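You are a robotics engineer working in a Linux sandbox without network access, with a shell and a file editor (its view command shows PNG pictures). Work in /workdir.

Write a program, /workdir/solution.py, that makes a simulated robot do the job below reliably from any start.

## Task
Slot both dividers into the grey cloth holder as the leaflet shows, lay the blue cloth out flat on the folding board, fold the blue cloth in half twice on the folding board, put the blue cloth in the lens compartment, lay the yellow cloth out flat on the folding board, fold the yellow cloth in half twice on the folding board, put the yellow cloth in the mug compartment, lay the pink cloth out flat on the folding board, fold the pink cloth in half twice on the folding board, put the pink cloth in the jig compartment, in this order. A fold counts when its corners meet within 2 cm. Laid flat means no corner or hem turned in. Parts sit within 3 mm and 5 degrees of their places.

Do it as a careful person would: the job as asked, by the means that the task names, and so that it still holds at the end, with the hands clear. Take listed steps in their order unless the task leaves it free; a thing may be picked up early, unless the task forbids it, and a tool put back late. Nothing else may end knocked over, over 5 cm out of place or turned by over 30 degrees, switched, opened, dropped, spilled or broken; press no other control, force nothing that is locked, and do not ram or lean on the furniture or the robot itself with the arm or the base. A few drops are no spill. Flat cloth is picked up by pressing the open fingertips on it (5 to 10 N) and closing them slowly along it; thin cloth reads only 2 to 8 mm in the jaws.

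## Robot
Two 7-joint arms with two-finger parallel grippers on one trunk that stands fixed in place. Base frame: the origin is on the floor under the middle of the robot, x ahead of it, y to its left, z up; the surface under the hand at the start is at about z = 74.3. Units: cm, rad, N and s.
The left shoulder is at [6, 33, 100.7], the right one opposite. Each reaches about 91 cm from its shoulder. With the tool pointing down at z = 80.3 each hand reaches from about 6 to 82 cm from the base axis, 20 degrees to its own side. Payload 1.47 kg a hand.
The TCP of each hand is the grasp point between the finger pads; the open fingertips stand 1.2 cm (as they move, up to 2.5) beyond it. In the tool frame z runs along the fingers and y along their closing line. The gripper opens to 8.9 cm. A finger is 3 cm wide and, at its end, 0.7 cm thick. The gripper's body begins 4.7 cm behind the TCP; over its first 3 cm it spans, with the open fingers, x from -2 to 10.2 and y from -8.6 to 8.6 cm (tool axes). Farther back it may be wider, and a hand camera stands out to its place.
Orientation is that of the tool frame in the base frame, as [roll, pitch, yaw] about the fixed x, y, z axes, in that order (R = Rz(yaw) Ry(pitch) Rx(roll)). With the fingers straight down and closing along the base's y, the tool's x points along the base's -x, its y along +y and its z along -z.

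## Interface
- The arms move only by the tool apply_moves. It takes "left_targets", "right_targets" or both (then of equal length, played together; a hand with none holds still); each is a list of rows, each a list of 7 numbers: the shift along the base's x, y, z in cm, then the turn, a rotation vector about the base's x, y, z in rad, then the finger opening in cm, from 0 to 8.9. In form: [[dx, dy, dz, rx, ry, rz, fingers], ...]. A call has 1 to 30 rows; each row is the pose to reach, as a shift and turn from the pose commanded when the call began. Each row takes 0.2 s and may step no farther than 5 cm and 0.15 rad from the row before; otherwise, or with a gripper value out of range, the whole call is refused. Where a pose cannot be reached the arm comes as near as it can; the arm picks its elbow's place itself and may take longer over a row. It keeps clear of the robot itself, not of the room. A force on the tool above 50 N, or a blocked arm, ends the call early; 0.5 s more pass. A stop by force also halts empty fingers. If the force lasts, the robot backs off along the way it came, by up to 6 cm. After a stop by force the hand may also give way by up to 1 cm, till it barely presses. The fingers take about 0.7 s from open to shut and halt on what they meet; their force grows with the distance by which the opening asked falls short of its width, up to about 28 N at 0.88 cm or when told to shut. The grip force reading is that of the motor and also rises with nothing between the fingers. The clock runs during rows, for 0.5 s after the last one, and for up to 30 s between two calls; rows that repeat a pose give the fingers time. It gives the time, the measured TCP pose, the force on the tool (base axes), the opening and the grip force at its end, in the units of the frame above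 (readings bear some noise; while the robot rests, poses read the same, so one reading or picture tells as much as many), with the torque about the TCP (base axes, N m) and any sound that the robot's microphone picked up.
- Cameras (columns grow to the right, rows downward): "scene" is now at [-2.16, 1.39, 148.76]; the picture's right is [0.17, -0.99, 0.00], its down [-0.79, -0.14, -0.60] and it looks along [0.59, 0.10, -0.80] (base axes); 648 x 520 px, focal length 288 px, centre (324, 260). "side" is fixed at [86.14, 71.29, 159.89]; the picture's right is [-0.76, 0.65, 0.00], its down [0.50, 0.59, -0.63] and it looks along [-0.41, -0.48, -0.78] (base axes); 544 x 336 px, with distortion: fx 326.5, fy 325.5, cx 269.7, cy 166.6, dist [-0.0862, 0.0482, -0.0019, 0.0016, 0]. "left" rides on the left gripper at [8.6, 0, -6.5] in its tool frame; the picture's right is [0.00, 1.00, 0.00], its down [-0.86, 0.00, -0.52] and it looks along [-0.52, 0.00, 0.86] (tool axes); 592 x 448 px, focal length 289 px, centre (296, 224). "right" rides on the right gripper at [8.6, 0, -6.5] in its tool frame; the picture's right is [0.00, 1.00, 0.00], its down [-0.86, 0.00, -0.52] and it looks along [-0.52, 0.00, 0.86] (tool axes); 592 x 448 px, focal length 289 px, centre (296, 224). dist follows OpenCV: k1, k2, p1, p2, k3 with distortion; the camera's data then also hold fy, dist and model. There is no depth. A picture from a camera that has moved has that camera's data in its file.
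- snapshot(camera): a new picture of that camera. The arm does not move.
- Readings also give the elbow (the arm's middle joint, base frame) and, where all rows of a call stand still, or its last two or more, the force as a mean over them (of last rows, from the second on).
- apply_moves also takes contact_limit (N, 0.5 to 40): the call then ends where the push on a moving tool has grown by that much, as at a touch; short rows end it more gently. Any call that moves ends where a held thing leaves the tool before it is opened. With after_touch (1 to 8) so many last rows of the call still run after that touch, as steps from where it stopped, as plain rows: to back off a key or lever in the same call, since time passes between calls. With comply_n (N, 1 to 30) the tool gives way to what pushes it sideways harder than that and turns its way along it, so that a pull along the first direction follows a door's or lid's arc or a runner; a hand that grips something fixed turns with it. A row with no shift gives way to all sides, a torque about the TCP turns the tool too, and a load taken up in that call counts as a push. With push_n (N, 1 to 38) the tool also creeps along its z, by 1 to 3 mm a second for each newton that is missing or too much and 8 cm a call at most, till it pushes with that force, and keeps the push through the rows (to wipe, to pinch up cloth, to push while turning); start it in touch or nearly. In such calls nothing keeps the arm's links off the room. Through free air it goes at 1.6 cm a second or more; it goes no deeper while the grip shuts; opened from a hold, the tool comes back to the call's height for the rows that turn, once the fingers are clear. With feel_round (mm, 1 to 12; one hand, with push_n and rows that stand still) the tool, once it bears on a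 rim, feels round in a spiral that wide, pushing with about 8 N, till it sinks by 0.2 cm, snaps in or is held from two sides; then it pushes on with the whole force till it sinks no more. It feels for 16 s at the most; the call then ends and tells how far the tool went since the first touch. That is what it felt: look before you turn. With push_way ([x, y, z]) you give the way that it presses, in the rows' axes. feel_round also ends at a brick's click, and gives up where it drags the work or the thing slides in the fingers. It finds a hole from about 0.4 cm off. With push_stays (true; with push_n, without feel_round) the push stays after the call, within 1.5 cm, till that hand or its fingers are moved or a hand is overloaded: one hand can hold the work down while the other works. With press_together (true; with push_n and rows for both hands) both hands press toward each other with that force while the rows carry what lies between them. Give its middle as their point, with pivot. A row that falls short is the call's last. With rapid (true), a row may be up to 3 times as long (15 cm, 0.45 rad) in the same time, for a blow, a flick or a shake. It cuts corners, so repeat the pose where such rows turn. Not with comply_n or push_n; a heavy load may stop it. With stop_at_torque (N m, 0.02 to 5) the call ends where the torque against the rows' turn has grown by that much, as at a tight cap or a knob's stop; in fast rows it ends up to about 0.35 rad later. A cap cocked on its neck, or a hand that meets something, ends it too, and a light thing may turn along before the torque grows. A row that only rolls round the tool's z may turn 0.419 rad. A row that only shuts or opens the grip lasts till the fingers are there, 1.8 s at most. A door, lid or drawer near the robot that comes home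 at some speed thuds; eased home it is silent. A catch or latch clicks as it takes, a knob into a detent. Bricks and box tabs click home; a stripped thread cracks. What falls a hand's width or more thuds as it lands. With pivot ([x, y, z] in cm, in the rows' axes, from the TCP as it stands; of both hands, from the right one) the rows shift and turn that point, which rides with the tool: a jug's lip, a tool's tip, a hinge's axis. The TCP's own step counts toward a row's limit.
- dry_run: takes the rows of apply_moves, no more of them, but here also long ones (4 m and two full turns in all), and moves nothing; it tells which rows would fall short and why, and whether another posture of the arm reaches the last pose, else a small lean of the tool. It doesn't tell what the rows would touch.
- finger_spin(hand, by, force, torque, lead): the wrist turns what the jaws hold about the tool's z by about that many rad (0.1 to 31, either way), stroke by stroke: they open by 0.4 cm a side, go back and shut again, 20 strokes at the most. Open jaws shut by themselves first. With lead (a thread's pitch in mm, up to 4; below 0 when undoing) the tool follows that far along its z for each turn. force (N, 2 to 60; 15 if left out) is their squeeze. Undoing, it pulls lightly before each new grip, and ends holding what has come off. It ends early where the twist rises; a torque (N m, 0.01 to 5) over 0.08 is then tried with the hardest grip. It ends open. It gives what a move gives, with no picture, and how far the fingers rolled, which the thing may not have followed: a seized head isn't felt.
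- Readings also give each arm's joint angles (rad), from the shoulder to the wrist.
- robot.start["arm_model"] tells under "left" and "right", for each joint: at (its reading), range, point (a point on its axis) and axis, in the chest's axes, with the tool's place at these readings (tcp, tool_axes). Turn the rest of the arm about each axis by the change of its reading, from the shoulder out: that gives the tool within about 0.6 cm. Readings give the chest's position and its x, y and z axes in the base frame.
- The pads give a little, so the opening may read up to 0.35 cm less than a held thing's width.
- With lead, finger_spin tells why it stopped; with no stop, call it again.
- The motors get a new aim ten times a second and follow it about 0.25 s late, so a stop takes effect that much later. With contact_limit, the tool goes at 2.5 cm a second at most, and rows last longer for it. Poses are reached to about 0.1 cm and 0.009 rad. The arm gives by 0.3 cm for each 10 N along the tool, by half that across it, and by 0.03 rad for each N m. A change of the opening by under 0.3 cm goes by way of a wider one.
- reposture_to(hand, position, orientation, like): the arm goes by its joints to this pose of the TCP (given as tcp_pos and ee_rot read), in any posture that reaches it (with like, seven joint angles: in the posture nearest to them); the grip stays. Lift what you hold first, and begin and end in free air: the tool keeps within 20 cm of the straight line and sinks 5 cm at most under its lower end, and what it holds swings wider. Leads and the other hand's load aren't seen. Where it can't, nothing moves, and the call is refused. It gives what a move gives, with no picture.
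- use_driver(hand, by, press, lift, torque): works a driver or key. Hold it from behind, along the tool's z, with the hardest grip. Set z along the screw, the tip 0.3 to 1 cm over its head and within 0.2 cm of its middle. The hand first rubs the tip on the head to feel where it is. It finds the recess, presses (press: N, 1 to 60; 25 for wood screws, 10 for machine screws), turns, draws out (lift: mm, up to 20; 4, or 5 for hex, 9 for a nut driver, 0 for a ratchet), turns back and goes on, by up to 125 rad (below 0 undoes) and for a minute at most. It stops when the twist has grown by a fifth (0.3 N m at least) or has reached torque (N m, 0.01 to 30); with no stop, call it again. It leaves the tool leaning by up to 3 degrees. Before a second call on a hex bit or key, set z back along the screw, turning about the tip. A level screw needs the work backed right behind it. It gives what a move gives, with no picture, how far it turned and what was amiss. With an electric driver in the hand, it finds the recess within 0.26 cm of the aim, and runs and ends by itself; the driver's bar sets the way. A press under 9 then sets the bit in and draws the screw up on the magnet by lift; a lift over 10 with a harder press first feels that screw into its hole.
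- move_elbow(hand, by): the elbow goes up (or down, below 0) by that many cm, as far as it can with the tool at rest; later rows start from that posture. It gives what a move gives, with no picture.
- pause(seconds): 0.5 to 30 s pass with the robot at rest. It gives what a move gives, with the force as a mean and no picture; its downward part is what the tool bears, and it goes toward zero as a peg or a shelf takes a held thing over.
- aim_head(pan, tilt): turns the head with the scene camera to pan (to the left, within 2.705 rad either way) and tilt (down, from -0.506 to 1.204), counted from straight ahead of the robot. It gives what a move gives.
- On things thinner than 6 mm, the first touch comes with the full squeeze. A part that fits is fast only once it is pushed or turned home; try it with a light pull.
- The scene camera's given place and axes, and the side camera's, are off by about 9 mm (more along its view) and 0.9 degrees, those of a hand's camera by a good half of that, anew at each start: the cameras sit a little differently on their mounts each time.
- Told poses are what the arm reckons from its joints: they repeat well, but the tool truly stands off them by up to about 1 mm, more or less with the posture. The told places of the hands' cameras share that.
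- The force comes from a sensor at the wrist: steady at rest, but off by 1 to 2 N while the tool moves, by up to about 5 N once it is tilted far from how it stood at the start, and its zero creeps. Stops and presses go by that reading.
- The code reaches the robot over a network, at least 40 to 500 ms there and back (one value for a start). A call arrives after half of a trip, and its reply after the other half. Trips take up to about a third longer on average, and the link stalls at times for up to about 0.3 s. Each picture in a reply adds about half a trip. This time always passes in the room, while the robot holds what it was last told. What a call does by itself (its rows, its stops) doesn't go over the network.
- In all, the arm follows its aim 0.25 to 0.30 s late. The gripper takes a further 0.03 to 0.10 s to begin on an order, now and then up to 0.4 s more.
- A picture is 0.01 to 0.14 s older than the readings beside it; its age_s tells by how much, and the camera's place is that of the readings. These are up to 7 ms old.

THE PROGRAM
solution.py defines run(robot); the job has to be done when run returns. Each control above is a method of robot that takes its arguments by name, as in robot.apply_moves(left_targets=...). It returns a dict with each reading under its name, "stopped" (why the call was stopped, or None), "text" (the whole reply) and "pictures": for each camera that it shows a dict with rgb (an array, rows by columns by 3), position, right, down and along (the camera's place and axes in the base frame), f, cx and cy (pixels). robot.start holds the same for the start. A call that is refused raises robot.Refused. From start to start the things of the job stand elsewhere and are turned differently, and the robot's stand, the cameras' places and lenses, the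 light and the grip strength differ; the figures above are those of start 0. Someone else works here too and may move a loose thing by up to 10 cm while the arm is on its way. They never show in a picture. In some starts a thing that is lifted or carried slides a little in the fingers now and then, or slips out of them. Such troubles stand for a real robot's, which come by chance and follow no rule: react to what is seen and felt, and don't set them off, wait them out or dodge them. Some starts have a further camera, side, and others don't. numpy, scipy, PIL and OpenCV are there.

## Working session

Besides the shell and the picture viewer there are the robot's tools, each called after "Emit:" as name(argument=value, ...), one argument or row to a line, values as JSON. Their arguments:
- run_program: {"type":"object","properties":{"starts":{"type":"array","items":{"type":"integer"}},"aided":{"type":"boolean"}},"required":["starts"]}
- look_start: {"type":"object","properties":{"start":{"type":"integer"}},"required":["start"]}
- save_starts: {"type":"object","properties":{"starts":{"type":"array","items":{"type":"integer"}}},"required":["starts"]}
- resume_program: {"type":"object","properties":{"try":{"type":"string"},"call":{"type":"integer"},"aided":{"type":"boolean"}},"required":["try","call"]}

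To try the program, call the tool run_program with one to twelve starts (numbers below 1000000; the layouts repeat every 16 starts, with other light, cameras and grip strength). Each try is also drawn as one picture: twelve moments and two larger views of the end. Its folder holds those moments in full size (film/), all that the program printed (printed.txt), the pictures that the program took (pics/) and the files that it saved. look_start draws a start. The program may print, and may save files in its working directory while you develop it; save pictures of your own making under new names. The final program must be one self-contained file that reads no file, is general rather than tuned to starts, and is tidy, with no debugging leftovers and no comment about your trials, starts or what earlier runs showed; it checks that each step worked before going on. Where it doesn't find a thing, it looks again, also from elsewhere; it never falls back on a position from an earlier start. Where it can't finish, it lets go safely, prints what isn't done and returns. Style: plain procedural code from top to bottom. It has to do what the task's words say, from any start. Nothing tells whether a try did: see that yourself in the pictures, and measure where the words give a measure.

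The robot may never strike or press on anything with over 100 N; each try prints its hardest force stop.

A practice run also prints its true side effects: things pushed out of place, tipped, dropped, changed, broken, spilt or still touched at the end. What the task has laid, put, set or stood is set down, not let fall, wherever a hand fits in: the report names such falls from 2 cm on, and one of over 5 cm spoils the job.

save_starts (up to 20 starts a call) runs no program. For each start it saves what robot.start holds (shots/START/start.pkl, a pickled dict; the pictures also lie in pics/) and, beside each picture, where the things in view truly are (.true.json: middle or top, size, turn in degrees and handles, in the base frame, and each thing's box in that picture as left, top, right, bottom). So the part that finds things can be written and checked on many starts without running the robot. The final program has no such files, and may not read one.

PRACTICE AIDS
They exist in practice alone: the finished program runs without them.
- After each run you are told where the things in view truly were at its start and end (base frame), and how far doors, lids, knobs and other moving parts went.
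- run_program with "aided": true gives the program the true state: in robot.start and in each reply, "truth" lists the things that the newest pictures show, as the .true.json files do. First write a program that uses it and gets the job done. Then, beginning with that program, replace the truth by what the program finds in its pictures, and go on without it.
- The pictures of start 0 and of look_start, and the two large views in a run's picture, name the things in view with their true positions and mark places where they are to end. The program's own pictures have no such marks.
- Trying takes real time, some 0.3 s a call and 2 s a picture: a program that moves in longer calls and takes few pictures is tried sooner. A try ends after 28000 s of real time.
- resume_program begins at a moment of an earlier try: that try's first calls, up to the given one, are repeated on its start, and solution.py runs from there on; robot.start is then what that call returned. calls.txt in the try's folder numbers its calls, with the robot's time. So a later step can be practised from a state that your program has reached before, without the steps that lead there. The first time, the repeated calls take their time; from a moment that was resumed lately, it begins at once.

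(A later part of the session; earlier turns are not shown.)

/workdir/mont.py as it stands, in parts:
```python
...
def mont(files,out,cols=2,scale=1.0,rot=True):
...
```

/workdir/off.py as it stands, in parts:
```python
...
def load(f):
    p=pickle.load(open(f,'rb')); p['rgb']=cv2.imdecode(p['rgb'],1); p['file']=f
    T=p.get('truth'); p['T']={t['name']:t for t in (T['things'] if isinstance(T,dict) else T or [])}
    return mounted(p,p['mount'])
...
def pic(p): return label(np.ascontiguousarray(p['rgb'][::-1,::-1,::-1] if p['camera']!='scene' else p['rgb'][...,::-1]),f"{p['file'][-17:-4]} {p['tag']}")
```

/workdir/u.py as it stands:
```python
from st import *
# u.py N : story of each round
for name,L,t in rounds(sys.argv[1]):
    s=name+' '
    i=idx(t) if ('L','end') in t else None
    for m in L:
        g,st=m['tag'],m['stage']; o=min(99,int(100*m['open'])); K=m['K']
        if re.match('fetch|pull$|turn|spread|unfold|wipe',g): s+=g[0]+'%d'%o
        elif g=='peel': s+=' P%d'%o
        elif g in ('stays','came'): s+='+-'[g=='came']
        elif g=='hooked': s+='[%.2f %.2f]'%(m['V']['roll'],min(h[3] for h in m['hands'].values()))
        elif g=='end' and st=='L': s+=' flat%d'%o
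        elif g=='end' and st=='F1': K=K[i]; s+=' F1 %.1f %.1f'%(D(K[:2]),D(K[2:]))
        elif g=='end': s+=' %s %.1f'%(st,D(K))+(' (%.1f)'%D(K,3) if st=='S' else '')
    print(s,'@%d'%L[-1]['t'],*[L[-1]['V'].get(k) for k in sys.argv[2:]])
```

Emit:
run_program(
  starts=[256,258,259,260,261,263,264,266,268,269,270,271],
  aided=true,
)

```text
start 256: the program ran to its end; ended at 2533 s after 1208 calls; force stops 0; side effects: none; picture: runs/057_start256/film.png
truly, at the start (base frame, cm): green divider middle [69.0, 13.5, 76.6], turned -90.0 degrees; orange divider middle [73.0, 13.5, 76.6], turned -90.0 degrees; blue cloth middle [42.8, 45.5, 75.4], its own corners [[48.0, 37.5, 75.8], [54.5, 53.0, 74.2], [35.3, 55.5, 74.1], [33.3, 38.0, 74.4]], 47% lying open; folding board top [50.0, 13.5, 74.3], turned 90.0 degrees; lens compartment top [43.9, -14.9, 74.4], turned 90.0 degrees; yellow cloth middle [54.8, 43.5, 75.5], its own corners [[49.5, 34.4, 74.1], [58.7, 34.6, 74.1], [60.0, 50.8, 74.1], [49.6, 49.1, 74.1]], 31% lying open; mug compartment top [43.9, -32.1, 74.4], turned 90.0 degrees; pink cloth middle [71.2, 47.3, 75.2], its own corners [[81.6, 38.4, 74.7], [78.9, 58.6, 74.1], [64.5, 56.0, 74.1], [61.1, 38.2, 74.1]], 51% lying open; jig compartment top [61.1, -14.9, 74.4], turned 90.0 degrees
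truly, at the end (base frame, cm): green divider middle [52.5, -23.5, 76.6], turned -90.0 degrees; orange divider middle [52.5, -23.5, 76.6], turned -180.0 degrees; blue cloth middle [44.2, -15.5, 74.9], its own corners [[51.0, -9.1, 74.7], [50.2, -9.2, 74.6], [49.3, -9.1, 75.5], [49.2, -9.0, 75.4]], 28% lying open; folding board top [50.0, 13.5, 74.3], turned 90.0 degrees; lens compartment top [43.9, -14.9, 74.4], turned 90.0 degrees; yellow cloth middle [44.4, -32.3, 75.3], its own corners [[50.7, -26.0, 74.7], [50.6, -26.7, 75.1], [50.0, -26.3, 75.3], [49.4, -26.9, 75.5]], 25% lying open; mug compartment top [43.9, -32.1, 74.4], turned 90.0 degrees; pink cloth middle [49.7, 11.2, 75.1], its own corners [[56.7, 21.3, 74.4], [52.9, 18.6, 74.4], [53.6, 0.7, 76.9], [56.2, 14.2, 74.6]], 39% lying open; jig compartment top [61.1, -14.9, 74.4], turned 90.0 degrees; leaflet middle [88.6, 15.2, 87.3], turned -96.0 degrees
Stopped, as time. Not done: lay out, fold and stow the pink cloth

start 258: the program ran to its end; ended at 2517 s after 1164 calls; force stops 0; side effects: none; picture: runs/057_start258/film.png
truly, at the start (base frame, cm): green divider middle [59.0, -21.5, 76.6], turned -90.0 degrees; orange divider middle [63.0, -21.5, 76.6], turned -90.0 degrees; blue cloth middle [33.2, 11.3, 75.5], its own corners [[40.1, 2.6, 77.0], [45.5, 19.4, 74.2], [25.6, 20.7, 74.1], [27.1, 0.9, 74.3]], 44% lying open; folding board top [40.0, -21.5, 74.3], turned 90.0 degrees; lens compartment top [33.9, -49.9, 74.4], turned 90.0 degrees; yellow cloth middle [44.8, 8.5, 75.5], its own corners [[39.1, -0.5, 74.1], [48.6, -0.4, 74.1], [50.0, 15.8, 74.1], [39.6, 14.2, 74.1]], 31% lying open; mug compartment top [33.9, -67.1, 74.4], turned 90.0 degrees; pink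 cloth middle [63.1, 11.6, 74.2], its own corners [[75.2, -3.1, 74.1], [77.8, 22.6, 74.2], [51.7, 25.6, 74.1], [49.7, 0.0, 76.1]], 100% lying open; jig compartment top [51.1, -49.9, 74.4], turned 90.0 degrees; leaflet middle [75.1, -25.7, 87.3], turned -92.0 degrees
truly, at the end (base frame, cm): green divider middle [42.5, -58.5, 76.6], turned -90.0 degrees; orange divider middle [42.5, -58.5, 76.6], turned -180.0 degrees; blue cloth middle [33.7, -50.5, 75.0], its own corners [[40.0, -44.3, 74.5], [39.8, -45.1, 74.5], [39.0, -44.3, 75.2], [39.7, -45.3, 75.6]], 27% lying open; folding board top [40.0, -21.5, 74.3], turned 90.0 degrees; lens compartment top [33.9, -49.9, 74.4], turned 90.0 degrees; yellow cloth middle [40.1, -21.4, 74.5], its own corners [[53.0, -7.9, 74.4], [30.1, -11.2, 75.4], [27.9, -34.5, 74.4], [53.2, -33.4, 74.4]], 99% lying open; mug compartment top [33.9, -67.1, 74.4], turned 90.0 degrees; pink cloth middle [63.1, 11.5, 74.1], its own corners [[75.2, -3.1, 74.1], [77.8, 22.6, 74.2], [51.7, 25.6, 74.1], [49.2, -0.3, 74.4]], 100% lying open; jig compartment top [51.1, -49.9, 74.4], turned 90.0 degrees; leaflet middle [75.1, -25.7, 87.3], turned -92.0 degrees
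Stopped, as time. Not done: lay out, fold and stow the yellow cloth; lay out, fold and stow the pink cloth

start 259: the program ran to its end; ended at 2528 s after 1149 calls; force stops 0; side effects: none; picture: runs/057_start259/film.png
truly, at the start (base frame, cm): green divider middle [69.0, 13.5, 76.6], turned -90.0 degrees; orange divider middle [73.0, 13.5, 76.6], turned -90.0 degrees; blue cloth middle [42.8, 45.9, 75.4], its own corners [[47.7, 38.7, 76.7], [53.7, 54.8, 75.2], [37.6, 56.3, 75.1], [38.0, 34.4, 74.3]], 50% lying open; folding board top [50.0, 13.5, 74.3], turned 90.0 degrees; lens compartment top [43.9, -14.9, 74.4], turned 90.0 degrees; yellow cloth middle [54.8, 43.5, 75.5], its own corners [[49.6, 34.4, 74.1], [58.7, 34.6, 74.1], [60.0, 50.8, 74.1], [49.6, 49.2, 74.1]], 31% lying open; mug compartment top [43.9, -32.1, 74.4], turned 90.0 degrees; pink cloth middle [70.2, 43.5, 75.2], its own corners [[80.6, 34.5, 74.7], [76.8, 54.3, 74.1], [62.3, 52.9, 74.1], [60.2, 34.3, 74.1]], 51% lying open; jig compartment top [61.1, -14.9, 74.4], turned 90.0 degrees
truly, at the end (base frame, cm): green divider middle [52.5, -23.5, 76.6], turned -90.0 degrees; orange divider middle [52.6, -23.5, 76.6], turned 180.0 degrees; blue cloth middle [44.2, -15.4, 75.0], its own corners [[50.7, -10.1, 75.1], [50.8, -9.8, 75.2], [49.9, -9.6, 75.6], [49.5, -11.2, 74.5]], 27% lying open; folding board top [50.0, 13.5, 74.3], turned 90.0 degrees; lens compartment top [43.9, -14.9, 74.4], turned 90.0 degrees; yellow cloth middle [43.1, -32.2, 74.9], its own corners [[37.5, -25.8, 76.0], [36.9, -26.2, 74.8], [36.9, -26.2, 74.6], [37.6, -25.8, 74.5]], 27% lying open; mug compartment top [43.9, -32.1, 74.4], turned 90.0 degrees; pink cloth middle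 [51.3, 16.6, 74.9], its own corners [[50.3, 3.2, 74.4], [39.8, 16.3, 74.4], [53.4, 21.5, 74.4], [44.2, 25.6, 74.5]], 48% lying open; jig compartment top [61.1, -14.9, 74.4], turned 90.0 degrees; leaflet middle [88.7, 12.5, 87.3], turned -96.0 degrees
Stopped, as time. Not done: lay out, fold and stow the pink cloth

start 260: the program ran to its end; ended at 2559 s after 1249 calls; force stops 0; side effects: none; picture: runs/057_start260/film.png
truly, at the start (base frame, cm): green divider middle [64.0, -6.5, 76.6], turned -90.0 degrees; orange divider middle [67.9, -6.8, 76.6], turned -90.0 degrees; blue cloth middle [35.3, 20.9, 75.2], its own corners [[38.3, 11.7, 74.1], [44.9, 29.6, 76.2], [28.0, 30.6, 74.1], [25.9, 11.8, 74.3]], 50% lying open; folding board top [45.0, -6.5, 74.3], turned 90.0 degrees; lens compartment top [38.9, -34.9, 74.4], turned 90.0 degrees; yellow cloth middle [49.8, 23.5, 75.5], its own corners [[44.6, 14.4, 74.1], [53.7, 14.6, 74.1], [55.0, 30.8, 74.1], [44.6, 29.2, 74.1]], 31% lying open; mug compartment top [38.9, -52.1, 74.4], turned 90.0 degrees; pink cloth middle [69.0, 25.9, 74.1], its own corners [[83.0, 12.9, 74.1], [82.2, 38.8, 74.2], [55.9, 38.3, 74.1], [56.7, 12.6, 74.2]], 100% lying open; jig compartment top [56.1, -34.9, 74.4], turned 90.0 degrees
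truly, at the end (base frame, cm): green divider middle [47.5, -43.5, 76.6], turned -90.0 degrees; orange divider middle [47.6, -43.5, 76.6], turned -180.0 degrees; blue cloth middle [39.8, -35.4, 75.0], its own corners [[46.1, -29.5, 74.8], [45.2, -28.6, 74.7], [45.4, -28.9, 75.4], [45.5, -29.6, 74.5]], 27% lying open; folding board top [45.0, -6.5, 74.3], turned 90.0 degrees; lens compartment top [38.9, -34.9, 74.4], turned 90.0 degrees; yellow cloth middle [37.8, -52.5, 75.2], its own corners [[31.4, -46.1, 74.5], [32.8, -46.4, 75.1], [32.4, -47.4, 75.6], [32.5, -46.7, 74.5]], 25% lying open; mug compartment top [38.9, -52.1, 74.4], turned 90.0 degrees; pink cloth middle [53.4, -5.9, 75.0], its own corners [[45.1, 3.4, 74.6], [47.6, 6.8, 74.7], [52.2, -3.9, 74.4], [56.3, -13.1, 77.8]], 36% lying open; jig compartment top [56.1, -34.9, 74.4], turned 90.0 degrees; leaflet middle [82.6, -12.2, 87.3], turned -94.0 degrees
Stopped, as time. Not done: lay out, fold and stow the pink cloth

start 261: the program ran to its end; ended at 2506 s after 1182 calls; force stops 0; side effects: none; picture: runs/057_start261/film.png
truly, at the start (base frame, cm): green divider middle [64.0, 3.5, 76.6], turned -90.0 degrees; orange divider middle [68.0, 3.5, 76.6], turned -90.0 degrees; blue cloth middle [35.7, 30.4, 75.4], its own corners [[42.7, 25.4, 74.1], [43.9, 39.6, 76.7], [27.9, 39.2, 74.1], [29.2, 20.8, 74.1]], 44% lying open; folding board top [45.0, 3.5, 74.3], turned 90.0 degrees; lens compartment top [38.9, -24.9, 74.4], turned 90.0 degrees; yellow cloth middle [49.8, 33.5, 75.5], its own corners [[44.1, 24.6, 74.1], [53.7, 24.6, 74.1], [55.0, 40.8, 74.1], [44.6, 39.2, 74.1]], 31% lying open; mug compartment top [38.9, -42.1, 74.4], turned 90.0 degrees; pink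 cloth middle [65.0, 32.4, 75.5], its own corners [[60.4, 24.3, 74.1], [67.0, 21.6, 74.2], [68.9, 42.8, 74.3], [59.6, 39.9, 74.1]], 32% lying open; jig compartment top [56.1, -24.9, 74.4], turned 90.0 degrees; leaflet middle [82.9, -2.6, 87.3], turned -90.0 degrees
truly, at the end (base frame, cm): green divider middle [47.6, -33.6, 76.6], turned -90.0 degrees; orange divider middle [47.6, -33.5, 76.6], turned -180.0 degrees; blue cloth middle [39.5, -24.4, 75.1], its own corners [[45.7, -18.5, 74.8], [45.0, -19.8, 75.2], [44.4, -17.6, 75.5], [44.7, -18.0, 74.7]], 27% lying open; folding board top [45.0, 3.5, 74.3], turned 90.0 degrees; lens compartment top [38.9, -24.9, 74.4], turned 90.0 degrees; yellow cloth middle [44.8, 3.4, 74.8], its own corners [[52.5, -8.7, 74.5], [45.7, 15.7, 74.4], [50.1, 15.9, 74.4], [51.5, -8.3, 75.0]], 50% lying open; mug compartment top [38.9, -42.1, 74.4], turned 90.0 degrees; pink cloth middle [64.9, 32.4, 75.5], its own corners [[60.6, 24.1, 74.1], [67.0, 21.6, 74.2], [68.9, 42.8, 74.3], [59.6, 39.9, 74.1]], 32% lying open; jig compartment top [56.1, -24.9, 74.4], turned 90.0 degrees; leaflet middle [82.9, -2.6, 87.3], turned -90.0 degrees
Stopped, as time. Not done: lay out, fold and stow the yellow cloth; lay out, fold and stow the pink cloth

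start 263: the program ran to its end; ended at 2573 s after 1120 calls; force stops 0; side effects: none; picture: runs/057_start263/film.png
truly, at the start (base frame, cm): green divider middle [64.0, -1.5, 76.6], turned -90.0 degrees; orange divider middle [68.0, -1.5, 76.6], turned -90.0 degrees; blue cloth middle [37.6, 30.0, 75.6], its own corners [[44.1, 23.2, 76.3], [49.0, 38.5, 75.2], [30.2, 40.3, 75.3], [28.9, 19.4, 74.8]], 44% lying open; folding board top [45.0, -1.5, 74.3], turned 90.0 degrees; lens compartment top [38.9, -29.9, 74.4], turned 90.0 degrees; yellow cloth middle [49.8, 28.5, 75.5], its own corners [[44.1, 19.5, 74.1], [53.7, 19.6, 74.1], [55.0, 35.8, 74.1], [44.6, 34.2, 74.1]], 31% lying open; mug compartment top [38.9, -47.1, 74.4], turned 90.0 degrees; pink cloth middle [67.1, 31.9, 75.2], its own corners [[75.2, 23.7, 74.6], [74.8, 41.8, 74.1], [57.6, 40.5, 74.1], [57.9, 22.5, 74.1]], 47% lying open; jig compartment top [56.1, -29.9, 74.4], turned 90.0 degrees; leaflet middle [81.4, 4.9, 87.3], turned -89.0 degrees
truly, at the end (base frame, cm): green divider middle [47.5, -38.5, 76.6], turned -90.0 degrees; orange divider middle [47.6, -38.5, 76.6], turned -180.0 degrees; blue cloth middle [44.6, -1.4, 74.5], its own corners [[31.2, -14.6, 74.4], [33.7, 8.1, 75.2], [57.0, 11.4, 74.4], [57.1, -14.1, 74.4]], 99% lying open; folding board top [45.0, -1.5, 74.3], turned 90.0 degrees; lens compartment top [38.9, -29.9, 74.4], turned 90.0 degrees; yellow cloth middle [50.2, 28.3, 75.4], its own corners [[48.5, 18.1, 74.1], [54.6, 19.1, 74.1], [55.0, 36.0, 74.1], [44.3, 33.9, 74.1]], 32% lying open; mug compartment top [38.9, -47.1, 74.4], turned 90.0 degrees; pink cloth middle [67.1, 31.9, 75.2], its own corners [[75.2, 23.7, 74.6], [74.8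, 41.8, 74.1], [57.6, 40.5, 74.1], [57.9, 22.5, 74.1]], 47% lying open; jig compartment top [56.1, -29.9, 74.4], turned 90.0 degrees; leaflet middle [81.4, 4.9, 87.3], turned -89.0 degrees
Stopped, as time. Not done: lay out, fold and stow the blue cloth; lay out, fold and stow the yellow cloth; lay out, fold and stow the pink cloth

start 264: the program ran to its end; ended at 2511 s after 1052 calls; force stops 0; side effects: none; picture: runs/057_start264/film.png
truly, at the start (base frame, cm): green divider middle [64.0, 3.5, 76.6], turned -90.0 degrees; orange divider middle [68.0, 3.5, 76.6], turned -90.0 degrees; blue cloth middle [39.4, 35.0, 75.8], its own corners [[47.2, 27.0, 74.3], [49.6, 44.0, 75.1], [32.3, 44.8, 76.7], [32.8, 24.1, 74.2]], 47% lying open; folding board top [45.0, 3.5, 74.3], turned 90.0 degrees; lens compartment top [38.9, -24.9, 74.4], turned 90.0 degrees; yellow cloth middle [49.8, 33.5, 75.5], its own corners [[44.5, 24.4, 74.1], [53.7, 24.6, 74.1], [55.0, 40.8, 74.1], [44.6, 39.2, 74.1]], 31% lying open; mug compartment top [38.9, -42.1, 74.4], turned 90.0 degrees; pink cloth middle [65.4, 33.7, 75.3], its own corners [[74.3, 23.6, 74.1], [73.8, 44.3, 74.1], [57.9, 42.8, 74.1], [55.8, 25.4, 74.1]], 50% lying open; jig compartment top [56.1, -24.9, 74.4], turned 90.0 degrees; leaflet middle [81.6, -9.5, 87.3], turned -92.0 degrees
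truly, at the end (base frame, cm): green divider middle [47.5, -33.5, 76.6], turned -90.0 degrees; orange divider middle [47.6, -33.5, 76.6], turned -180.0 degrees; blue cloth middle [44.8, 3.6, 74.5], its own corners [[31.4, -9.4, 74.4], [57.1, -9.3, 74.4], [57.4, 16.3, 74.4], [33.6, 14.0, 75.2]], 99% lying open; folding board top [45.0, 3.5, 74.3], turned 90.0 degrees; lens compartment top [38.9, -24.9, 74.4], turned 90.0 degrees; yellow cloth middle [49.9, 32.9, 75.3], its own corners [[48.4, 22.6, 74.1], [55.4, 24.2, 74.1], [55.0, 41.0, 74.1], [43.2, 37.1, 74.2]], 33% lying open; mug compartment top [38.9, -42.1, 74.4], turned 90.0 degrees; pink cloth middle [65.4, 33.6, 75.3], its own corners [[74.3, 23.6, 74.1], [73.8, 44.3, 74.1], [57.9, 42.8, 74.1], [56.3, 24.4, 74.1]], 51% lying open; jig compartment top [56.1, -24.9, 74.4], turned 90.0 degrees; leaflet middle [81.6, -9.5, 87.3], turned -92.0 degrees
Stopped, as time. Not done: lay out, fold and stow the blue cloth; lay out, fold and stow the yellow cloth; lay out, fold and stow the pink cloth

start 266: the program ran to its end; ended at 2526 s after 1051 calls; force stops 0; side effects: none; picture: runs/057_start266/film.png
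truly, at the start (base frame, cm): green divider middle [64.0, 3.5, 76.6], turned -90.0 degrees; orange divider middle [70.3, 3.2, 76.2], turned -91.0 degrees; blue cloth middle [38.0, 36.1, 75.3], its own corners [[45.8, 27.2, 76.0], [50.5, 44.4, 74.7], [31.5, 46.6, 74.1], [31.0, 23.9, 74.8]], 52% lying open; folding board top [45.0, 3.5, 74.3], turned 90.0 degrees; lens compartment top [38.9, -24.9, 74.4], turned 90.0 degrees; yellow cloth middle [49.8, 33.5, 75.5], its own corners [[44.0, 24.5, 74.1], [53.7, 24.6, 74.1], [55.0, 40.8, 74.1], [44.6, 39.2, 74.1]], 31% lying open; mug compartment top [38.9, -42.1, 74.4], turned 90.0 degrees; pink cloth middle [65.1, 35.2, 75.3], its own corners [[73.9, 25.0, 74.1], [73.3, 45.8, 74.1], [57.2, 44.5, 74.1], [55.6, 27.6, 74.1]], 50% lying open; jig compartment top [56.1, -24.9, 74.4], turned 90.0 degrees
truly, at the end (base frame, cm): green divider middle [47.5, -33.5, 76.6], turned -90.0 degrees; orange divider middle [47.5, -33.5, 76.6], turned -180.0 degrees; blue cloth middle [39.9, -24.7, 75.0], its own corners [[45.3, -19.3, 75.3], [45.8, -18.1, 74.5], [45.9, -18.4, 74.7], [45.2, -18.6, 74.9]], 26% lying open; folding board top [45.0, 3.5, 74.3], turned 90.0 degrees; lens compartment top [38.9, -24.9, 74.4], turned 90.0 degrees; yellow cloth middle [37.1, -40.3, 75.3], its own corners [[31.2, -35.0, 74.5], [31.6, -34.4, 74.5], [31.9, -34.0, 75.4], [32.6, -36.8, 74.5]], 25% lying open; mug compartment top [38.9, -42.1, 74.4], turned 90.0 degrees; pink cloth middle [50.0, 1.1, 74.7], its own corners [[47.0, -13.2, 74.1], [34.4, 6.7, 74.5], [58.0, 17.3, 74.4], [53.0, -3.5, 74.4]], 78% lying open; jig compartment top [56.1, -24.9, 74.4], turned 90.0 degrees; leaflet middle [82.4, 2.2, 87.3], turned -89.0 degrees
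Stopped, as time. Not done: lay out, fold and stow the pink cloth

start 268: the program ran to its end; ended at 912 s after 524 calls; force stops 0; side effects: none; picture: runs/057_start268/film.png
truly, at the start (base frame, cm): green divider middle [69.1, 13.7, 76.6], turned -90.0 degrees; orange divider middle [73.0, 13.5, 76.6], turned -90.0 degrees; blue cloth middle [40.8, 45.5, 75.2], its own corners [[48.9, 37.7, 74.1], [50.6, 55.1, 74.1], [32.7, 55.0, 74.1], [31.6, 35.3, 74.1]], 50% lying open; folding board top [50.0, 13.5, 74.3], turned 90.0 degrees; lens compartment top [43.9, -14.9, 74.4], turned 90.0 degrees; yellow cloth middle [54.8, 43.5, 75.5], its own corners [[49.0, 34.6, 74.1], [58.7, 34.6, 74.1], [60.0, 50.8, 74.1], [49.6, 49.2, 74.1]], 31% lying open; mug compartment top [43.9, -32.1, 74.4], turned 90.0 degrees; pink cloth middle [72.2, 46.8, 74.2], its own corners [[87.1, 35.0, 74.1], [84.1, 60.8, 74.2], [58.0, 57.7, 74.6], [60.9, 32.7, 74.2]], 100% lying open; jig compartment top [61.1, -14.9, 74.4], turned 90.0 degrees
truly, at the end (base frame, cm): green divider middle [69.1, 13.7, 76.6], turned -90.0 degrees; orange divider middle [73.0, 13.5, 76.6], turned -90.0 degrees; blue cloth middle [40.8, 45.5, 75.2], its own corners [[48.9, 37.7, 74.1], [50.6, 55.1, 74.1], [32.7, 55.0, 74.1], [31.6, 35.3, 74.1]], 50% lying open; folding board top [50.0, 13.5, 74.3], turned 90.0 degrees; lens compartment top [43.9, -14.9, 74.4], turned 90.0 degrees; yellow cloth middle [54.8, 43.5, 75.5], its own corners [[49.0, 34.6, 74.1], [58.7, 34.6, 74.1], [60.0, 50.8, 74.1], [49.6, 49.2, 74.1]], 31% lying open; mug compartment top [43.9, -32.1, 74.4], turned 90.0 degrees; pink cloth middle [72.2, 46.8, 74.2], its own corners [[87.1, 35.0, 74.1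], [84.1, 60.8, 74.2], [58.0, 57.7, 74.6], [60.9, 32.7, 74.2]], 100% lying open; jig compartment top [61.1, -14.9, 74.4], turned 90.0 degrees; leaflet middle [87.5, 12.4, 87.3], turned -86.0 degrees
Stopped, as it would not go into its slots. Not done: slot the green divider; slot the orange divider; lay out, fold and stow the blue cloth; lay out, fold and stow the yellow cloth; lay out, fold and stow the pink cloth

start 269: the program ran to its end; ended at 2521 s after 1099 calls; force stops 0; side effects: none; picture: runs/057_start269/film.png
truly, at the start (base frame, cm): green divider middle [59.0, -31.5, 76.6], turned -90.0 degrees; orange divider middle [63.0, -31.5, 76.6], turned -90.0 degrees; blue cloth middle [34.0, 3.1, 75.6], its own corners [[41.7, -4.7, 76.8], [45.8, 12.1, 74.1], [25.0, 10.7, 75.1], [26.9, -10.1, 74.3]], 52% lying open; folding board top [40.0, -31.5, 74.3], turned 90.0 degrees; lens compartment top [33.9, -59.9, 74.4], turned 90.0 degrees; yellow cloth middle [44.8, -1.5, 75.5], its own corners [[39.0, -10.5, 74.1], [48.7, -10.4, 74.1], [50.0, 5.8, 74.1], [39.6, 4.1, 74.1]], 31% lying open; mug compartment top [33.9, -77.1, 74.4], turned 90.0 degrees; pink cloth middle [60.9, 2.3, 75.3], its own corners [[67.2, -5.5, 75.4], [72.4, 10.6, 74.1], [51.2, 9.8, 74.4], [50.9, -7.6, 74.1]], 48% lying open; jig compartment top [51.1, -59.9, 74.4], turned 90.0 degrees
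truly, at the end (base frame, cm): green divider middle [42.5, -68.5, 76.6], turned -90.0 degrees; orange divider middle [42.4, -68.5, 76.6], turned 180.0 degrees; blue cloth middle [33.4, -60.8, 74.9], its own corners [[28.2, -54.9, 75.5], [28.1, -56.6, 75.7], [26.7, -54.9, 75.0], [27.2, -54.5, 75.0]], 29% lying open; folding board top [40.0, -31.5, 74.3], turned 90.0 degrees; lens compartment top [33.9, -59.9, 74.4], turned 90.0 degrees; yellow cloth middle [38.3, -31.1, 75.6], its own corners [[49.4, -22.3, 74.5], [36.9, -27.4, 74.7], [35.5, -33.9, 74.4], [29.0, -32.6, 74.4]], 32% lying open; mug compartment top [33.9, -77.1, 74.4], turned 90.0 degrees; pink cloth middle [60.8, 2.4, 75.2], its own corners [[67.2, -5.5, 75.4], [72.4, 10.6, 74.1], [51.2, 9.8, 74.5], [50.5, -7.7, 74.1]], 49% lying open; jig compartment top [51.1, -59.9, 74.4], turned 90.0 degrees; leaflet middle [79.0, -22.8, 87.3], turned -83.0 degrees
Stopped, as time. Not done: lay out, fold and stow the yellow cloth; lay out, fold and stow the pink cloth

start 270: the program ran to its end; ended at 2557 s after 1075 calls; force stops 0; side effects: none; picture: runs/057_start270/film.png
truly, at the start (base frame, cm): green divider middle [69.0, 8.5, 76.6], turned -90.0 degrees; orange divider middle [73.0, 8.5, 76.6], turned -90.0 degrees; blue cloth middle [44.8, 41.0, 75.8], its own corners [[53.0, 32.8, 74.2], [53.5, 50.0, 76.5], [38.2, 51.1, 74.1], [38.3, 29.9, 74.1]], 46% lying open; folding board top [50.0, 8.5, 74.3], turned 90.0 degrees; lens compartment top [43.9, -19.9, 74.4], turned 90.0 degrees; yellow cloth middle [54.8, 38.5, 75.5], its own corners [[49.7, 29.2, 74.1], [58.7, 29.6, 74.1], [60.0, 45.8, 74.1], [49.6, 44.2, 74.1]], 31% lying open; mug compartment top [43.9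, -37.1, 74.4], turned 90.0 degrees; pink cloth middle [73.5, 41.4, 74.1], its own corners [[89.7, 31.4, 74.1], [83.7, 56.6, 74.2], [58.4, 50.8, 75.1], [63.9, 26.1, 74.2]], 100% lying open; jig compartment top [61.1, -19.9, 74.4], turned 90.0 degrees
truly, at the end (base frame, cm): green divider middle [52.5, -28.5, 76.6], turned -90.0 degrees; orange divider middle [52.6, -28.5, 76.6], turned -180.0 degrees; blue cloth middle [42.9, -20.4, 74.9], its own corners [[37.8, -13.5, 75.8], [37.2, -13.6, 75.0], [38.0, -14.0, 75.0], [38.3, -13.6, 75.0]], 26% lying open; folding board top [50.0, 8.5, 74.3], turned 90.0 degrees; lens compartment top [43.9, -19.9, 74.4], turned 90.0 degrees; yellow cloth middle [50.0, 7.6, 74.7], its own corners [[56.0, -6.0, 74.4], [55.4, -6.0, 74.9], [56.5, 19.3, 74.5], [55.9, 20.1, 74.4]], 51% lying open; mug compartment top [43.9, -37.1, 74.4], turned 90.0 degrees; pink cloth middle [73.5, 41.4, 74.1], its own corners [[89.7, 31.4, 74.1], [83.7, 56.6, 74.2], [58.3, 50.9, 74.1], [64.3, 25.9, 74.2]], 100% lying open; jig compartment top [61.1, -19.9, 74.4], turned 90.0 degrees; leaflet middle [87.1, 5.7, 87.3], turned -95.0 degrees
Stopped, as time. Not done: lay out, fold and stow the yellow cloth; lay out, fold and stow the pink cloth

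start 271: the program ran to its end; ended at 2542 s after 1136 calls; force stops 0; side effects: none; picture: runs/057_start271/film.png
truly, at the start (base frame, cm): green divider middle [74.0, 2.9, 76.6], turned -90.0 degrees; orange divider middle [78.0, 3.5, 76.6], turned -90.0 degrees; blue cloth middle [50.0, 34.2, 76.0], its own corners [[56.5, 25.9, 74.1], [60.2, 42.3, 75.9], [43.0, 44.4, 76.2], [41.4, 22.9, 74.1]], 49% lying open; folding board top [55.0, 3.5, 74.3], turned 90.0 degrees; lens compartment top [48.9, -24.9, 74.4], turned 90.0 degrees; yellow cloth middle [59.8, 33.5, 75.5], its own corners [[54.3, 24.5, 74.1], [63.7, 24.6, 74.1], [65.0, 40.8, 74.1], [54.6, 39.2, 74.1]], 31% lying open; mug compartment top [48.9, -42.1, 74.4], turned 90.0 degrees; pink cloth middle [75.5, 34.7, 75.2], its own corners [[86.0, 25.6, 74.7], [84.2, 45.5, 74.1], [66.3, 43.2, 74.1], [67.4, 24.5, 74.1]], 51% lying open; jig compartment top [66.1, -24.9, 74.4], turned 90.0 degrees
truly, at the end (base frame, cm): green divider middle [57.5, -33.5, 76.6], turned -90.0 degrees; orange divider middle [57.6, -33.5, 76.6], turned -180.0 degrees; blue cloth middle [49.2, -25.9, 74.9], its own corners [[54.8, -19.3, 74.6], [54.3, -19.4, 74.7], [55.2, -19.3, 74.7], [54.4, -19.4, 75.5]], 27% lying open; folding board top [55.0, 3.5, 74.3], turned 90.0 degrees; lens compartment top [48.9, -24.9, 74.4], turned 90.0 degrees; yellow cloth middle [49.5, -42.4, 75.1], its own corners [[54.8, -35.3, 74.5], [55.2, -36.4, 74.6], [55.5, -36.4, 74.8], [54.9, -36.9, 75.2]], 27% lying open; mug compartment top [48.9, -42.1, 74.4], turned 90.0 degrees; pink cloth middle [55.8, 1.8, 74.8], its own corners [[61.2, -11.6, 74.4], [62.3, 14.1, 74.6], [62.7, 12.8, 75.0], [60.5, -11.4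, 74.7]], 50% lying open; jig compartment top [66.1, -24.9, 74.4], turned 90.0 degrees; leaflet middle [93.3, 3.6, 87.3], turned -81.0 degrees
Stopped, as time. Not done: lay out, fold and stow the pink cloth
```

```bash
cd /workdir; python3 u.py 57 | sed 's/\[[^]]*\]/./g' | cut -c1-200; grep -n "^@\|!!" runs/057_start268/log.txt | cut -c1-260 | head -12; sed -n 30,62p runs/057_start268/log.txt | cut -c1-170
```

```text
256b0 f47t57s77 flat99 F1 0.6 1.4 F2 1.3 S 1.7 (1.9)u28 P26...+ P44..+ @788
256b1 s71 flat98 F1 1.6 1.0 F2 1.5 S 1.8 (1.9) @1095
256y0 f33s59 flat99 F1 1.6 0.6 F2 1.6 S 1.6 (1.8) @1411
256p0 f54t85s85 flat99 F1 1.1 0.6 F2 1.3 S 1.9 (1.9)u28 P51.+ @1826
256p1 s63 flat99 F1 5.6 0.3 F2 8.2 P30.+ P35.+ @2125
256p2 t49s49 flat99 F1 1.4 0.9 F2 1.8 S 1.8 (1.9)u28 P28.+ @2514
258b0 f44s76 flat99 F1 1.4 0.5 F2 1.6 S 1.9 (1.9)u26 P26.+ P39..+ @689
258b1 t52s52t53s53t54s53t96s95t98s98t98s97t98s99t98 flat97 F1 1.7 1.1 F2 1.1 S 1.2 (1.5) @1698
258y0 f32f37s64t68s70t78s81t90s90t99s98t99s98t99s98t99 @2491
259b0 f50s75t99s98t99s99 flat99 @610
259b1 t99s99t99s99 flat99 F1 1.2 1.8 F2 2.6 S 1.9 (2.0) @1086
259y0 f33s59 flat99 F1 0.4 1.0 F2 0.6 S 0.8 (1.6) @1410
259p0 f56t86s86 flat99 F1 1.6 1.5 P50..+ @1752
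259p1 s67 flat99 F1 0.5 1.3 F2 2.2 P27.+ P42...+ @2152
259p2 s70 flat97 F1 0.5 1.2 F2 1.6 S 1.4 (1.6)u28 @2497
260b0 f50s85 flat99 F1 1.4 0.5 F2 0.7 S 1.3 (1.3) @507
260y0 f31s54t72s72 flat99 F1 5.0 0.4 P51.+ @893
260y1 s72 flat99 F1 0.9 1.6 F2 1.2 S 1.6 (2.0) @1207
260p0 f99t94s94 flat99 F1 1.0 1.1 F2 1.1 S 1.2 (1.4)u26 P26.+ P33.+ @1717
260p1 t33t32s33t32s32s32p32t35s36t39s38t37s38t38s37p35s37t35s36 @2549
261b0 f44s77 flat99 F1 1.4 0.2 F2 4.6 S 4.9 (5.0)u25 P27.+ P47.+ @661
261b1 s78 flat97 F1 0.3 1.0 F2 1.5 S 2.1 (2.3)u26 P28.+ P51..+ @1153
261b2 s76 flat99 F1 1.0 0.7 F2 2.2 S 2.3 (2.3) @1453
261y0 f30t66s72 flat97 F1 1.6 0.6 F2 1.1 S 2.4 (2.6)u26 P32..- P40..+ @2007
261y1 s74 flat98 F1 1.9 0.8 P52... @2273
261y2  P48...t49s52t48 @2471
263b0 f44t90s91 flat99 F1 0.6 1.4 F2 0.6 S 1.7 (1.9)u26 P26.+ P42..+ @772
263b1 s68t96s98 flat98 @1071
263b2 s96t99s99t98s97t99s98t99s97t99s98t98s99t99s98t98s98t98s99t99s99t99s98t99s99 @2563
264b0 f47t93s95t99s99t99s99t99s99t99s99t99s99t99s99t97s95t99s99t98s99t99s99t99s99t99s98t98s99t98s99t99s99t99s99t99s99t99s99t99 @2483
266b0 f52t53s62 flat98 F1 1.2 0.4 F2 1.1 S 1.3 (1.5) @643
266y0 f32t61s62 flat99 F1 0.4 0.7 F2 1.7 P28.+ P43.+ @1092
266y1 s56t84s84 flat98 F1 0.3 1.5 F2 0.7 S 2.9 (3.0) @1582
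266p0 f54t81s82t99s99t99s99t99 flat99 F1 0.4 2.2 F2 2.4 S 2.4 (2.5)u28 P41.+ @2394
266p1 t64s64 @2515
269b0 f52s75t79s79 flat98 F1 0.7 2.2 F2 2.4 S 2.3 (2.4) @727
269y0 f32t65s68t94s93 flat99 F1 4.6 1.8 F2 5.0 P28..+ P43.+ @1331
269y1 s66t65s70t72s74t54s64t63s71t90s90t99s98t99s98 flat97 F1 0.8 0.9 F2 1.2 S 2.1 (2.1)u30 @2488
270b0 f46t92s91 flat99 F1 0.5 1.3 F2 1.1 S 1.1 (1.1) @761
270y0 f34s64t84s86t97s97 flat98 F1 1.6 1.9 P51... @1342
270y1  P51...s51t51s50p52t46s48t52s50 P50..-t38s37t61s62t96s96 flat98 F1 1.0 0.6 @2547
271b0 f49t94s93 flat99 F1 1.1 0.3 F2 0.9 S 0.9 (1.1) @558
271y0 f34t69s71 flat99 F1 1.4 0.6 F2 1.4 S 1.6 (1.7) @918
271p0 f55t89s91 flat99 @1157
271p1 t98 flat99 @1325
271p2  flat99 F1 0.6 1.3 F2 2.5 P27.+ P41.+ @1582
271p3 s70t89s90 flat98 F1 2.3 0.4 P51.+ @1920
271p4 s73 flat98 F1 0.9 0.9 F2 0.8 S 0.9 (1.0)u25 P44..+ @2369
271p5 s72 flat96 F1 1.4 0.7 @2534
504:@FAIL it would not go into its slots
  #30 [views_round>look_at] t=80.1 | r [52.26, -34.75, 93.45, 0.22, 0.22, 0.05] F=[0.2, -0.1, 0.3] o=8.87 g=0.0
  #31 photo p013 right None
  #32 [views_round>look_at] t=83.3 | r [46.97, -11.37, 93.49, 0.22, 0.22, 0.05] F=[0.4, -0.1, 0.4] o=8.87 g=0.1
  #33 photo p014 right None
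  #34 [views_round>look_at] t=87.6 | r [52.72, -25.72, 93.45, 1.52, 0.01, 0.23] F=[0.2, 0.1, 0.5] o=8.87 g=0.1
  #35 photo p015 right None
  #36 [sight_divider>park] t=91.4 | r [47.01, -22.49, 104.32, 0.24, 0.0, 0.0] F=[0.3, -0.4, 0.6] o=8.87 g=0.1
  #37 photo p016 scene None
  #38 [divider_view>look_at] t=95.4 | r [55.3, 14.33, 96.34, 0.01, 0.5, 0.0] F=[0.4, -0.4, 0.3] o=8.87 g=0.0
  #39 photo p017 right None
  #40 [sight_divider>park] t=99.0 | r [47.03, -22.45, 104.31, 0.26, 0.0, 0.0] F=[0.5, -0.2, 0.1] o=8.87 g=0.1
  #41 photo p018 scene None
  #42 [divider_view>look_at] t=102.8 | r [53.93, 14.33, 95.62, 0.0, 0.58, 0.01] F=[-0.1, -0.1, 0.4] o=8.87 g=0.1
  #43 photo p019 right None
  #44 [divider_view>look_at] t=105.4 | r [58.84, 13.89, 97.6, 0.01, 0.31, 0.03] F=[0.4, 0.2, 0.7] o=8.87 g=0.1
  #45 photo p020 right None
  #46 [divider_view>look_at] t=107.9 | r [61.62, 11.45, 97.94, 0.01, 0.17, 0.15] F=[-0.2, -0.1, 0.1] o=8.87 g=0.0
  #47 photo p021 right None
  #48 [sight_divider>park] t=111.6 | r [47.0, -22.59, 104.31, 0.25, 0.0, -0.0] F=[-0.2, 0.3, 0.7] o=8.87 g=0.2
  #49 photo p022 scene None
  #50 [divider_view>look_at] t=115.4 | r [53.94, 14.39, 95.63, 0.01, 0.57, 0.01] F=[0.4, -0.3, 0.2] o=8.87 g=0.0
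  #51 photo p023 right None
  #52 [divider_view>look_at] t=118.0 | r [58.87, 13.86, 97.68, 0.01, 0.31, 0.03] F=[0.3, -0.3, 0.3] o=8.87 g=0.1
  #53 photo p024 right None
  #54 [divider_view>look_at] t=120.4 | r [61.62, 11.48, 97.94, 0.01, 0.17, 0.15] F=[0.4, -0.4, 0.4] o=8.87 g=0.0
  #55 photo p025 right None
  #56 [sight_divider>park] t=124.0 | r [46.94, -22.54, 104.23, 0.26, 0.0, 0.01] F=[-0.5, -0.8, -0.1] o=8.87 g=0.0
  #57 photo p026 scene None
  #58 [divider_view>look_at] t=127.9 | r [53.97, 14.36, 95.64, 0.01, 0.58, -0.0] F=[0.4, -0.1, 0.5] o=8.87 g=0.1
  #59 photo p027 right None
  #60 [divider_view>look_at] t=130.6 | r [58.85, 13.91, 97.64, 0.01, 0.31, 0.02] F=[0.3, 0.1, 0.3] o=8.87 g=0.0
  #61 photo p028 right None
  #62 [divider_view>look_at] t=133.0 | r [61.6, 11.44, 97.93, 0.0, 0.17, 0.15] F=[0.1, -0.1, 0.5] o=8.87 g=0.0
```

```bash
cd /workdir && sed -n '1,150p' src/40_dividers.py; python3 - <<'EOF'
from off import *
mont([pic(load(f'runs/057_start268/p{k:03d}.pkl')) for k in (17,20,21)],'view/a.png',3,0.8)
EOF
```

```text
# ---------------------------------------------------------------- dividers

def divider_outlines(view, colour, z, slack):
    """Outlines, as if at this height, of what has a divider's colour and about its length."""
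    points = level_grid(view["eye"][:2] - (40, 95), view["eye"][:2] + 95, z, 3)
    strength = colourfulness(view, colour) / 0.3
    if colour == "orange":      # its glow tints the table and the dark rack
        strength *= 0.55 * (view["rgb"][..., 0] > 0.33 * np.median(view["rgb"]))
    strength = cv2.morphologyEx(strength, cv2.MORPH_CLOSE, np.ones((5, 5)))
    for outline in patches(resample(view, strength, points)[0] > 1, 100):
        rough = points[outline[:, 1], outline[:, 0], :2]
        short, long = sorted(cv2.minAreaRect(rough.astype(np.float32))[1])
        if short < 12 and abs(long - DIVIDER_LENGTH) < slack:
            fine = level_grid(rough.min(axis=0) - 1, rough.max(axis=0) + 1, z, 20)
            outline = patches(resample(view, strength, fine)[0] > 1, 0)[0]
            yield fine[outline[:, 1], outline[:, 0], :2]


def find_divider(view, colour, z, slack):
    """The middle and yaw of a divider's top edge, if it is seen whole near this height, or None."""
    for outline in divider_outlines(view, colour, z, slack + 3):
        edge = outline - view["eye"][:2]
        along = np.linalg.svd(edge - edge.mean(axis=0), full_matrices=False)[2][0]
        away = np.array([-along[1], along[0]])
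        away *= np.sign(edge.mean(axis=0) @ away)
        u, v = edge @ along, edge @ away
        far = (v > v.mean()) & (np.abs(u - u.mean()) < 13)
        for limit in (0.4, 0.2, 0.1):
            line = np.polyfit(u[far], v[far], 1)
            off = np.abs(np.polyval(line, u) - v)
            far = (v > v.mean()) & (off < max(limit * slack, np.percentile(off, 5)))
        ends = u[off < 0.4 * slack]
        if far.sum() < 400 or abs(np.ptp(ends) - DIVIDER_LENGTH) > slack:
            continue
        mid = (ends.min() + ends.max()) / 2
        middle = view["eye"][:2] + mid * along + (np.polyval(line, mid) - DIVIDER_THICK / 2) * away
        return np.array([*middle, z, bearing(along + line[0] * away)])
    return None


def divider_view(job, frame, slant=0.17):
    """A close look at a divider, from a little before its face."""
    facing = wrapped(frame[3] + np.pi / 2, azimuth(job, "right", frame), np.pi)
    return look_at(job, "right", frame[:3] - np.append(5 * heading(facing), 0), 30, facing, slant * heading(facing))


def edge_grip(top, yaw, offset, lean, pitch=0.0):
    """The pose that holds an upright divider by its top edge, some way back from its middle."""
    along = np.append(heading(yaw), 0)
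    axes = Rotation.from_rotvec(pitch * along).as_matrix() @ tool_axes(pose(top, 0, yaw, lean * along))
    return pose_of(top[:3] - offset * along - [0, 0, 2.6 - lean], axes, yaw, 0)


def plan_divider(job, frame, seat):
    """Hand, grip and seated pose for a divider, with the hand as upright as its reach allows."""
    def comfortable(hand, q):
        return 21 < stretch(job, hand, q) < ARM_LENGTH - 1.2 and abs(q[3] - azimuth(job, hand, q)) < 2.5

    def yaws(hand, place):
        ahead = azimuth(job, hand, place)
        return sorted((wrapped(place[3] + flip, ahead) for flip in (0, np.pi)), key=lambda yaw: abs(yaw - ahead))

    holds = itertools.product(HANDS, (3.5, 5, 6.5, 8, 9.5), np.arange(0, 0.61, 0.1), np.arange(-8, 9) * 0.03)
    for hand, offset, lean, pitch in sorted(holds, key=lambda h: 3 * SIDE[h[0]] + h[1] / 6 + 2 * h[2] + 90 * h[3] ** 2):
        pairs = itertools.product(yaws(hand, frame), yaws(hand, seat))
        for yaw, seat_yaw in sorted(pairs, key=lambda pair: round(abs(pair[0] - pair[1]) / 1.5)):
            grip, seated = edge_grip(frame, yaw, offset, lean, pitch), edge_grip(seat, seat_yaw, offset, lean)
            if comfortable(hand, grip) and comfortable(hand, dipped(seated, seat, DIP, 0)):
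                return hand, grip, seated
    raise Unfinished("it stands out of reach")


def holds_divider(job, hand):
    return abs(job["reply"][hand + "_opening"] - DIVIDER_THICK) < 0.25


def dipped(q, seat, tilt, depth):
    """A seated pose, raised and tipped so that the divider's near end is this deep under the rim."""
    along = np.append(heading(q[3]), 0)
    corner = seat[:3] - DIVIDER_LENGTH / 2 * along - [0, 0, DIVIDER_HEIGHT]
    return changed(swung(q, corner, tilt * np.cross(along, UP)), by=(0, 0, DIVIDER_HEIGHT - depth))


def fetch_divider(job, hand, grip, seated, seat):
    """Pick the divider up and bring it over its slots. True if it is still held there."""
    park(job, [OTHER[hand]])
    ready = changed(grip, opening=2.4)
    move(job, {hand: [changed(ready, by=(*-4 * heading(azimuth(job, hand, grip)), 11)), changed(ready, by=(0, 0, 4))]})
    if not move(job, {hand: ready}, step=1, contact_limit=6):
        return False
    set_fingers(job, [hand], 0, 3)
    if not holds_divider(job, hand):
        return False
    move(job, {hand: changed(grip, by=(0, 0, 2.5))}, step=0.8)
    along = heading(seated[3])
    offset, lean = (seat - seated[:4])[:2] @ along, seated[4:6] @ along
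    over = [edge_grip(seat + [0, 0, 6.5, 0], yaw, offset, lean) for yaw in np.linspace(grip[3], seated[3], 6)]
    move(job, {hand: [changed(grip, z=over[0][2]), *over]}, step=3.5)
    return holds_divider(job, hand)


def pitching_torque(job, hand):
    """The torque on the hand that would turn a held divider in its own plane."""
    return np.array(job["reply"][hand + "_ft_torque"]) @ tool_axes(job["pose"][hand])[:, 1]


def insert_divider(job, hand, seated, seat):
    """Dip the near end into its slot, keep it against the wall and lower the far end into the other."""
    back = -np.append(heading(seated[3]), 0)
    first = changed(dipped(seated, seat, DIP, 1.1), by=-0.3 * back)
    move(job, {hand: changed(first, by=(0, 0, 2.2))}, step=0.7, hold=2)
    free = pitching_torque(job, hand)
    move(job, {hand: first}, step=0.5, hold=2)
    if abs(pitching_torque(job, hand) - free) > 0.24:
        return False
    if move(job, {hand: changed(first, by=1.2 * back)}, step=0.06, contact_limit=3):
        return False
    shift = (job["pose"][hand] - first)[:3] @ back - 0.3
    level = changed(dipped(seated, seat, 0, 1.3), by=(shift + 0.12) * back)
    move(job, {hand: level}, step=0.2, turn=0.012, push_n=3, push_way=back.tolist())
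    level = changed(job["pose"][hand], by=-0.06 * back)
    move(job, {hand: changed(level, z=seated[2] - 0.3)}, step=0.3, comply_n=1.5, contact_limit=12)
    return holds_divider(job, hand) and job["pose"][hand][2] < seated[2] + 0.9


def let_divider_go(job, hand):
    """Open the fingers a little and draw the hand back along them."""
    set_fingers(job, [hand], np.clip(job["reply"][hand + "_opening"] + 1.2, 2.4, WIDE), 3)
    q = job["pose"][hand]
    move(job, {hand: changed(q, by=-4.5 * tool_axes(q)[:, 2])}, step=1.5)
    rise(job, [hand], job["board"][2] + 13)


def set_on_board(job, hand, middle, yaw, aside, goal_yaw):
    """Carry the divider that is held with this middle and yaw to a place on the board, and set it down."""
    rise(job, [hand], job["board"][2] + 10, step=1)
    place = from_frame(job["board"], [0, aside, 0])
    over = changed(commanded(job, hand), by=place[:2] - middle[:2])
    turn = wrapped(job["board"][3] + goal_yaw - yaw, azimuth(job, hand, place) - over[3], np.pi)
    way = [swung(over, place, angle * UP) for angle in np.linspace(0, turn, 6)]
    move(job, {hand: [*(within_reach(job, hand, q) for q in way), changed(way[-1], z=place[2] + 5.5)]}, step=3.5)
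    touch_down(job, hand, place[2] - 1, force=9)


def pressed_home(job, seat):
    """Press on both ends of a divider. True if they are both level with the holder's rim."""
    yaw = wrapped(seat[3] + np.pi / 2, azimuth(job, "right", seat), np.pi)
    rise(job, ["right"], seat[2] + 6)
    for end in (-13, 13):
        over = within_reach(job, "right", pose(seat[:2] + end * heading(seat[3]), seat[2] + 6, yaw))
```

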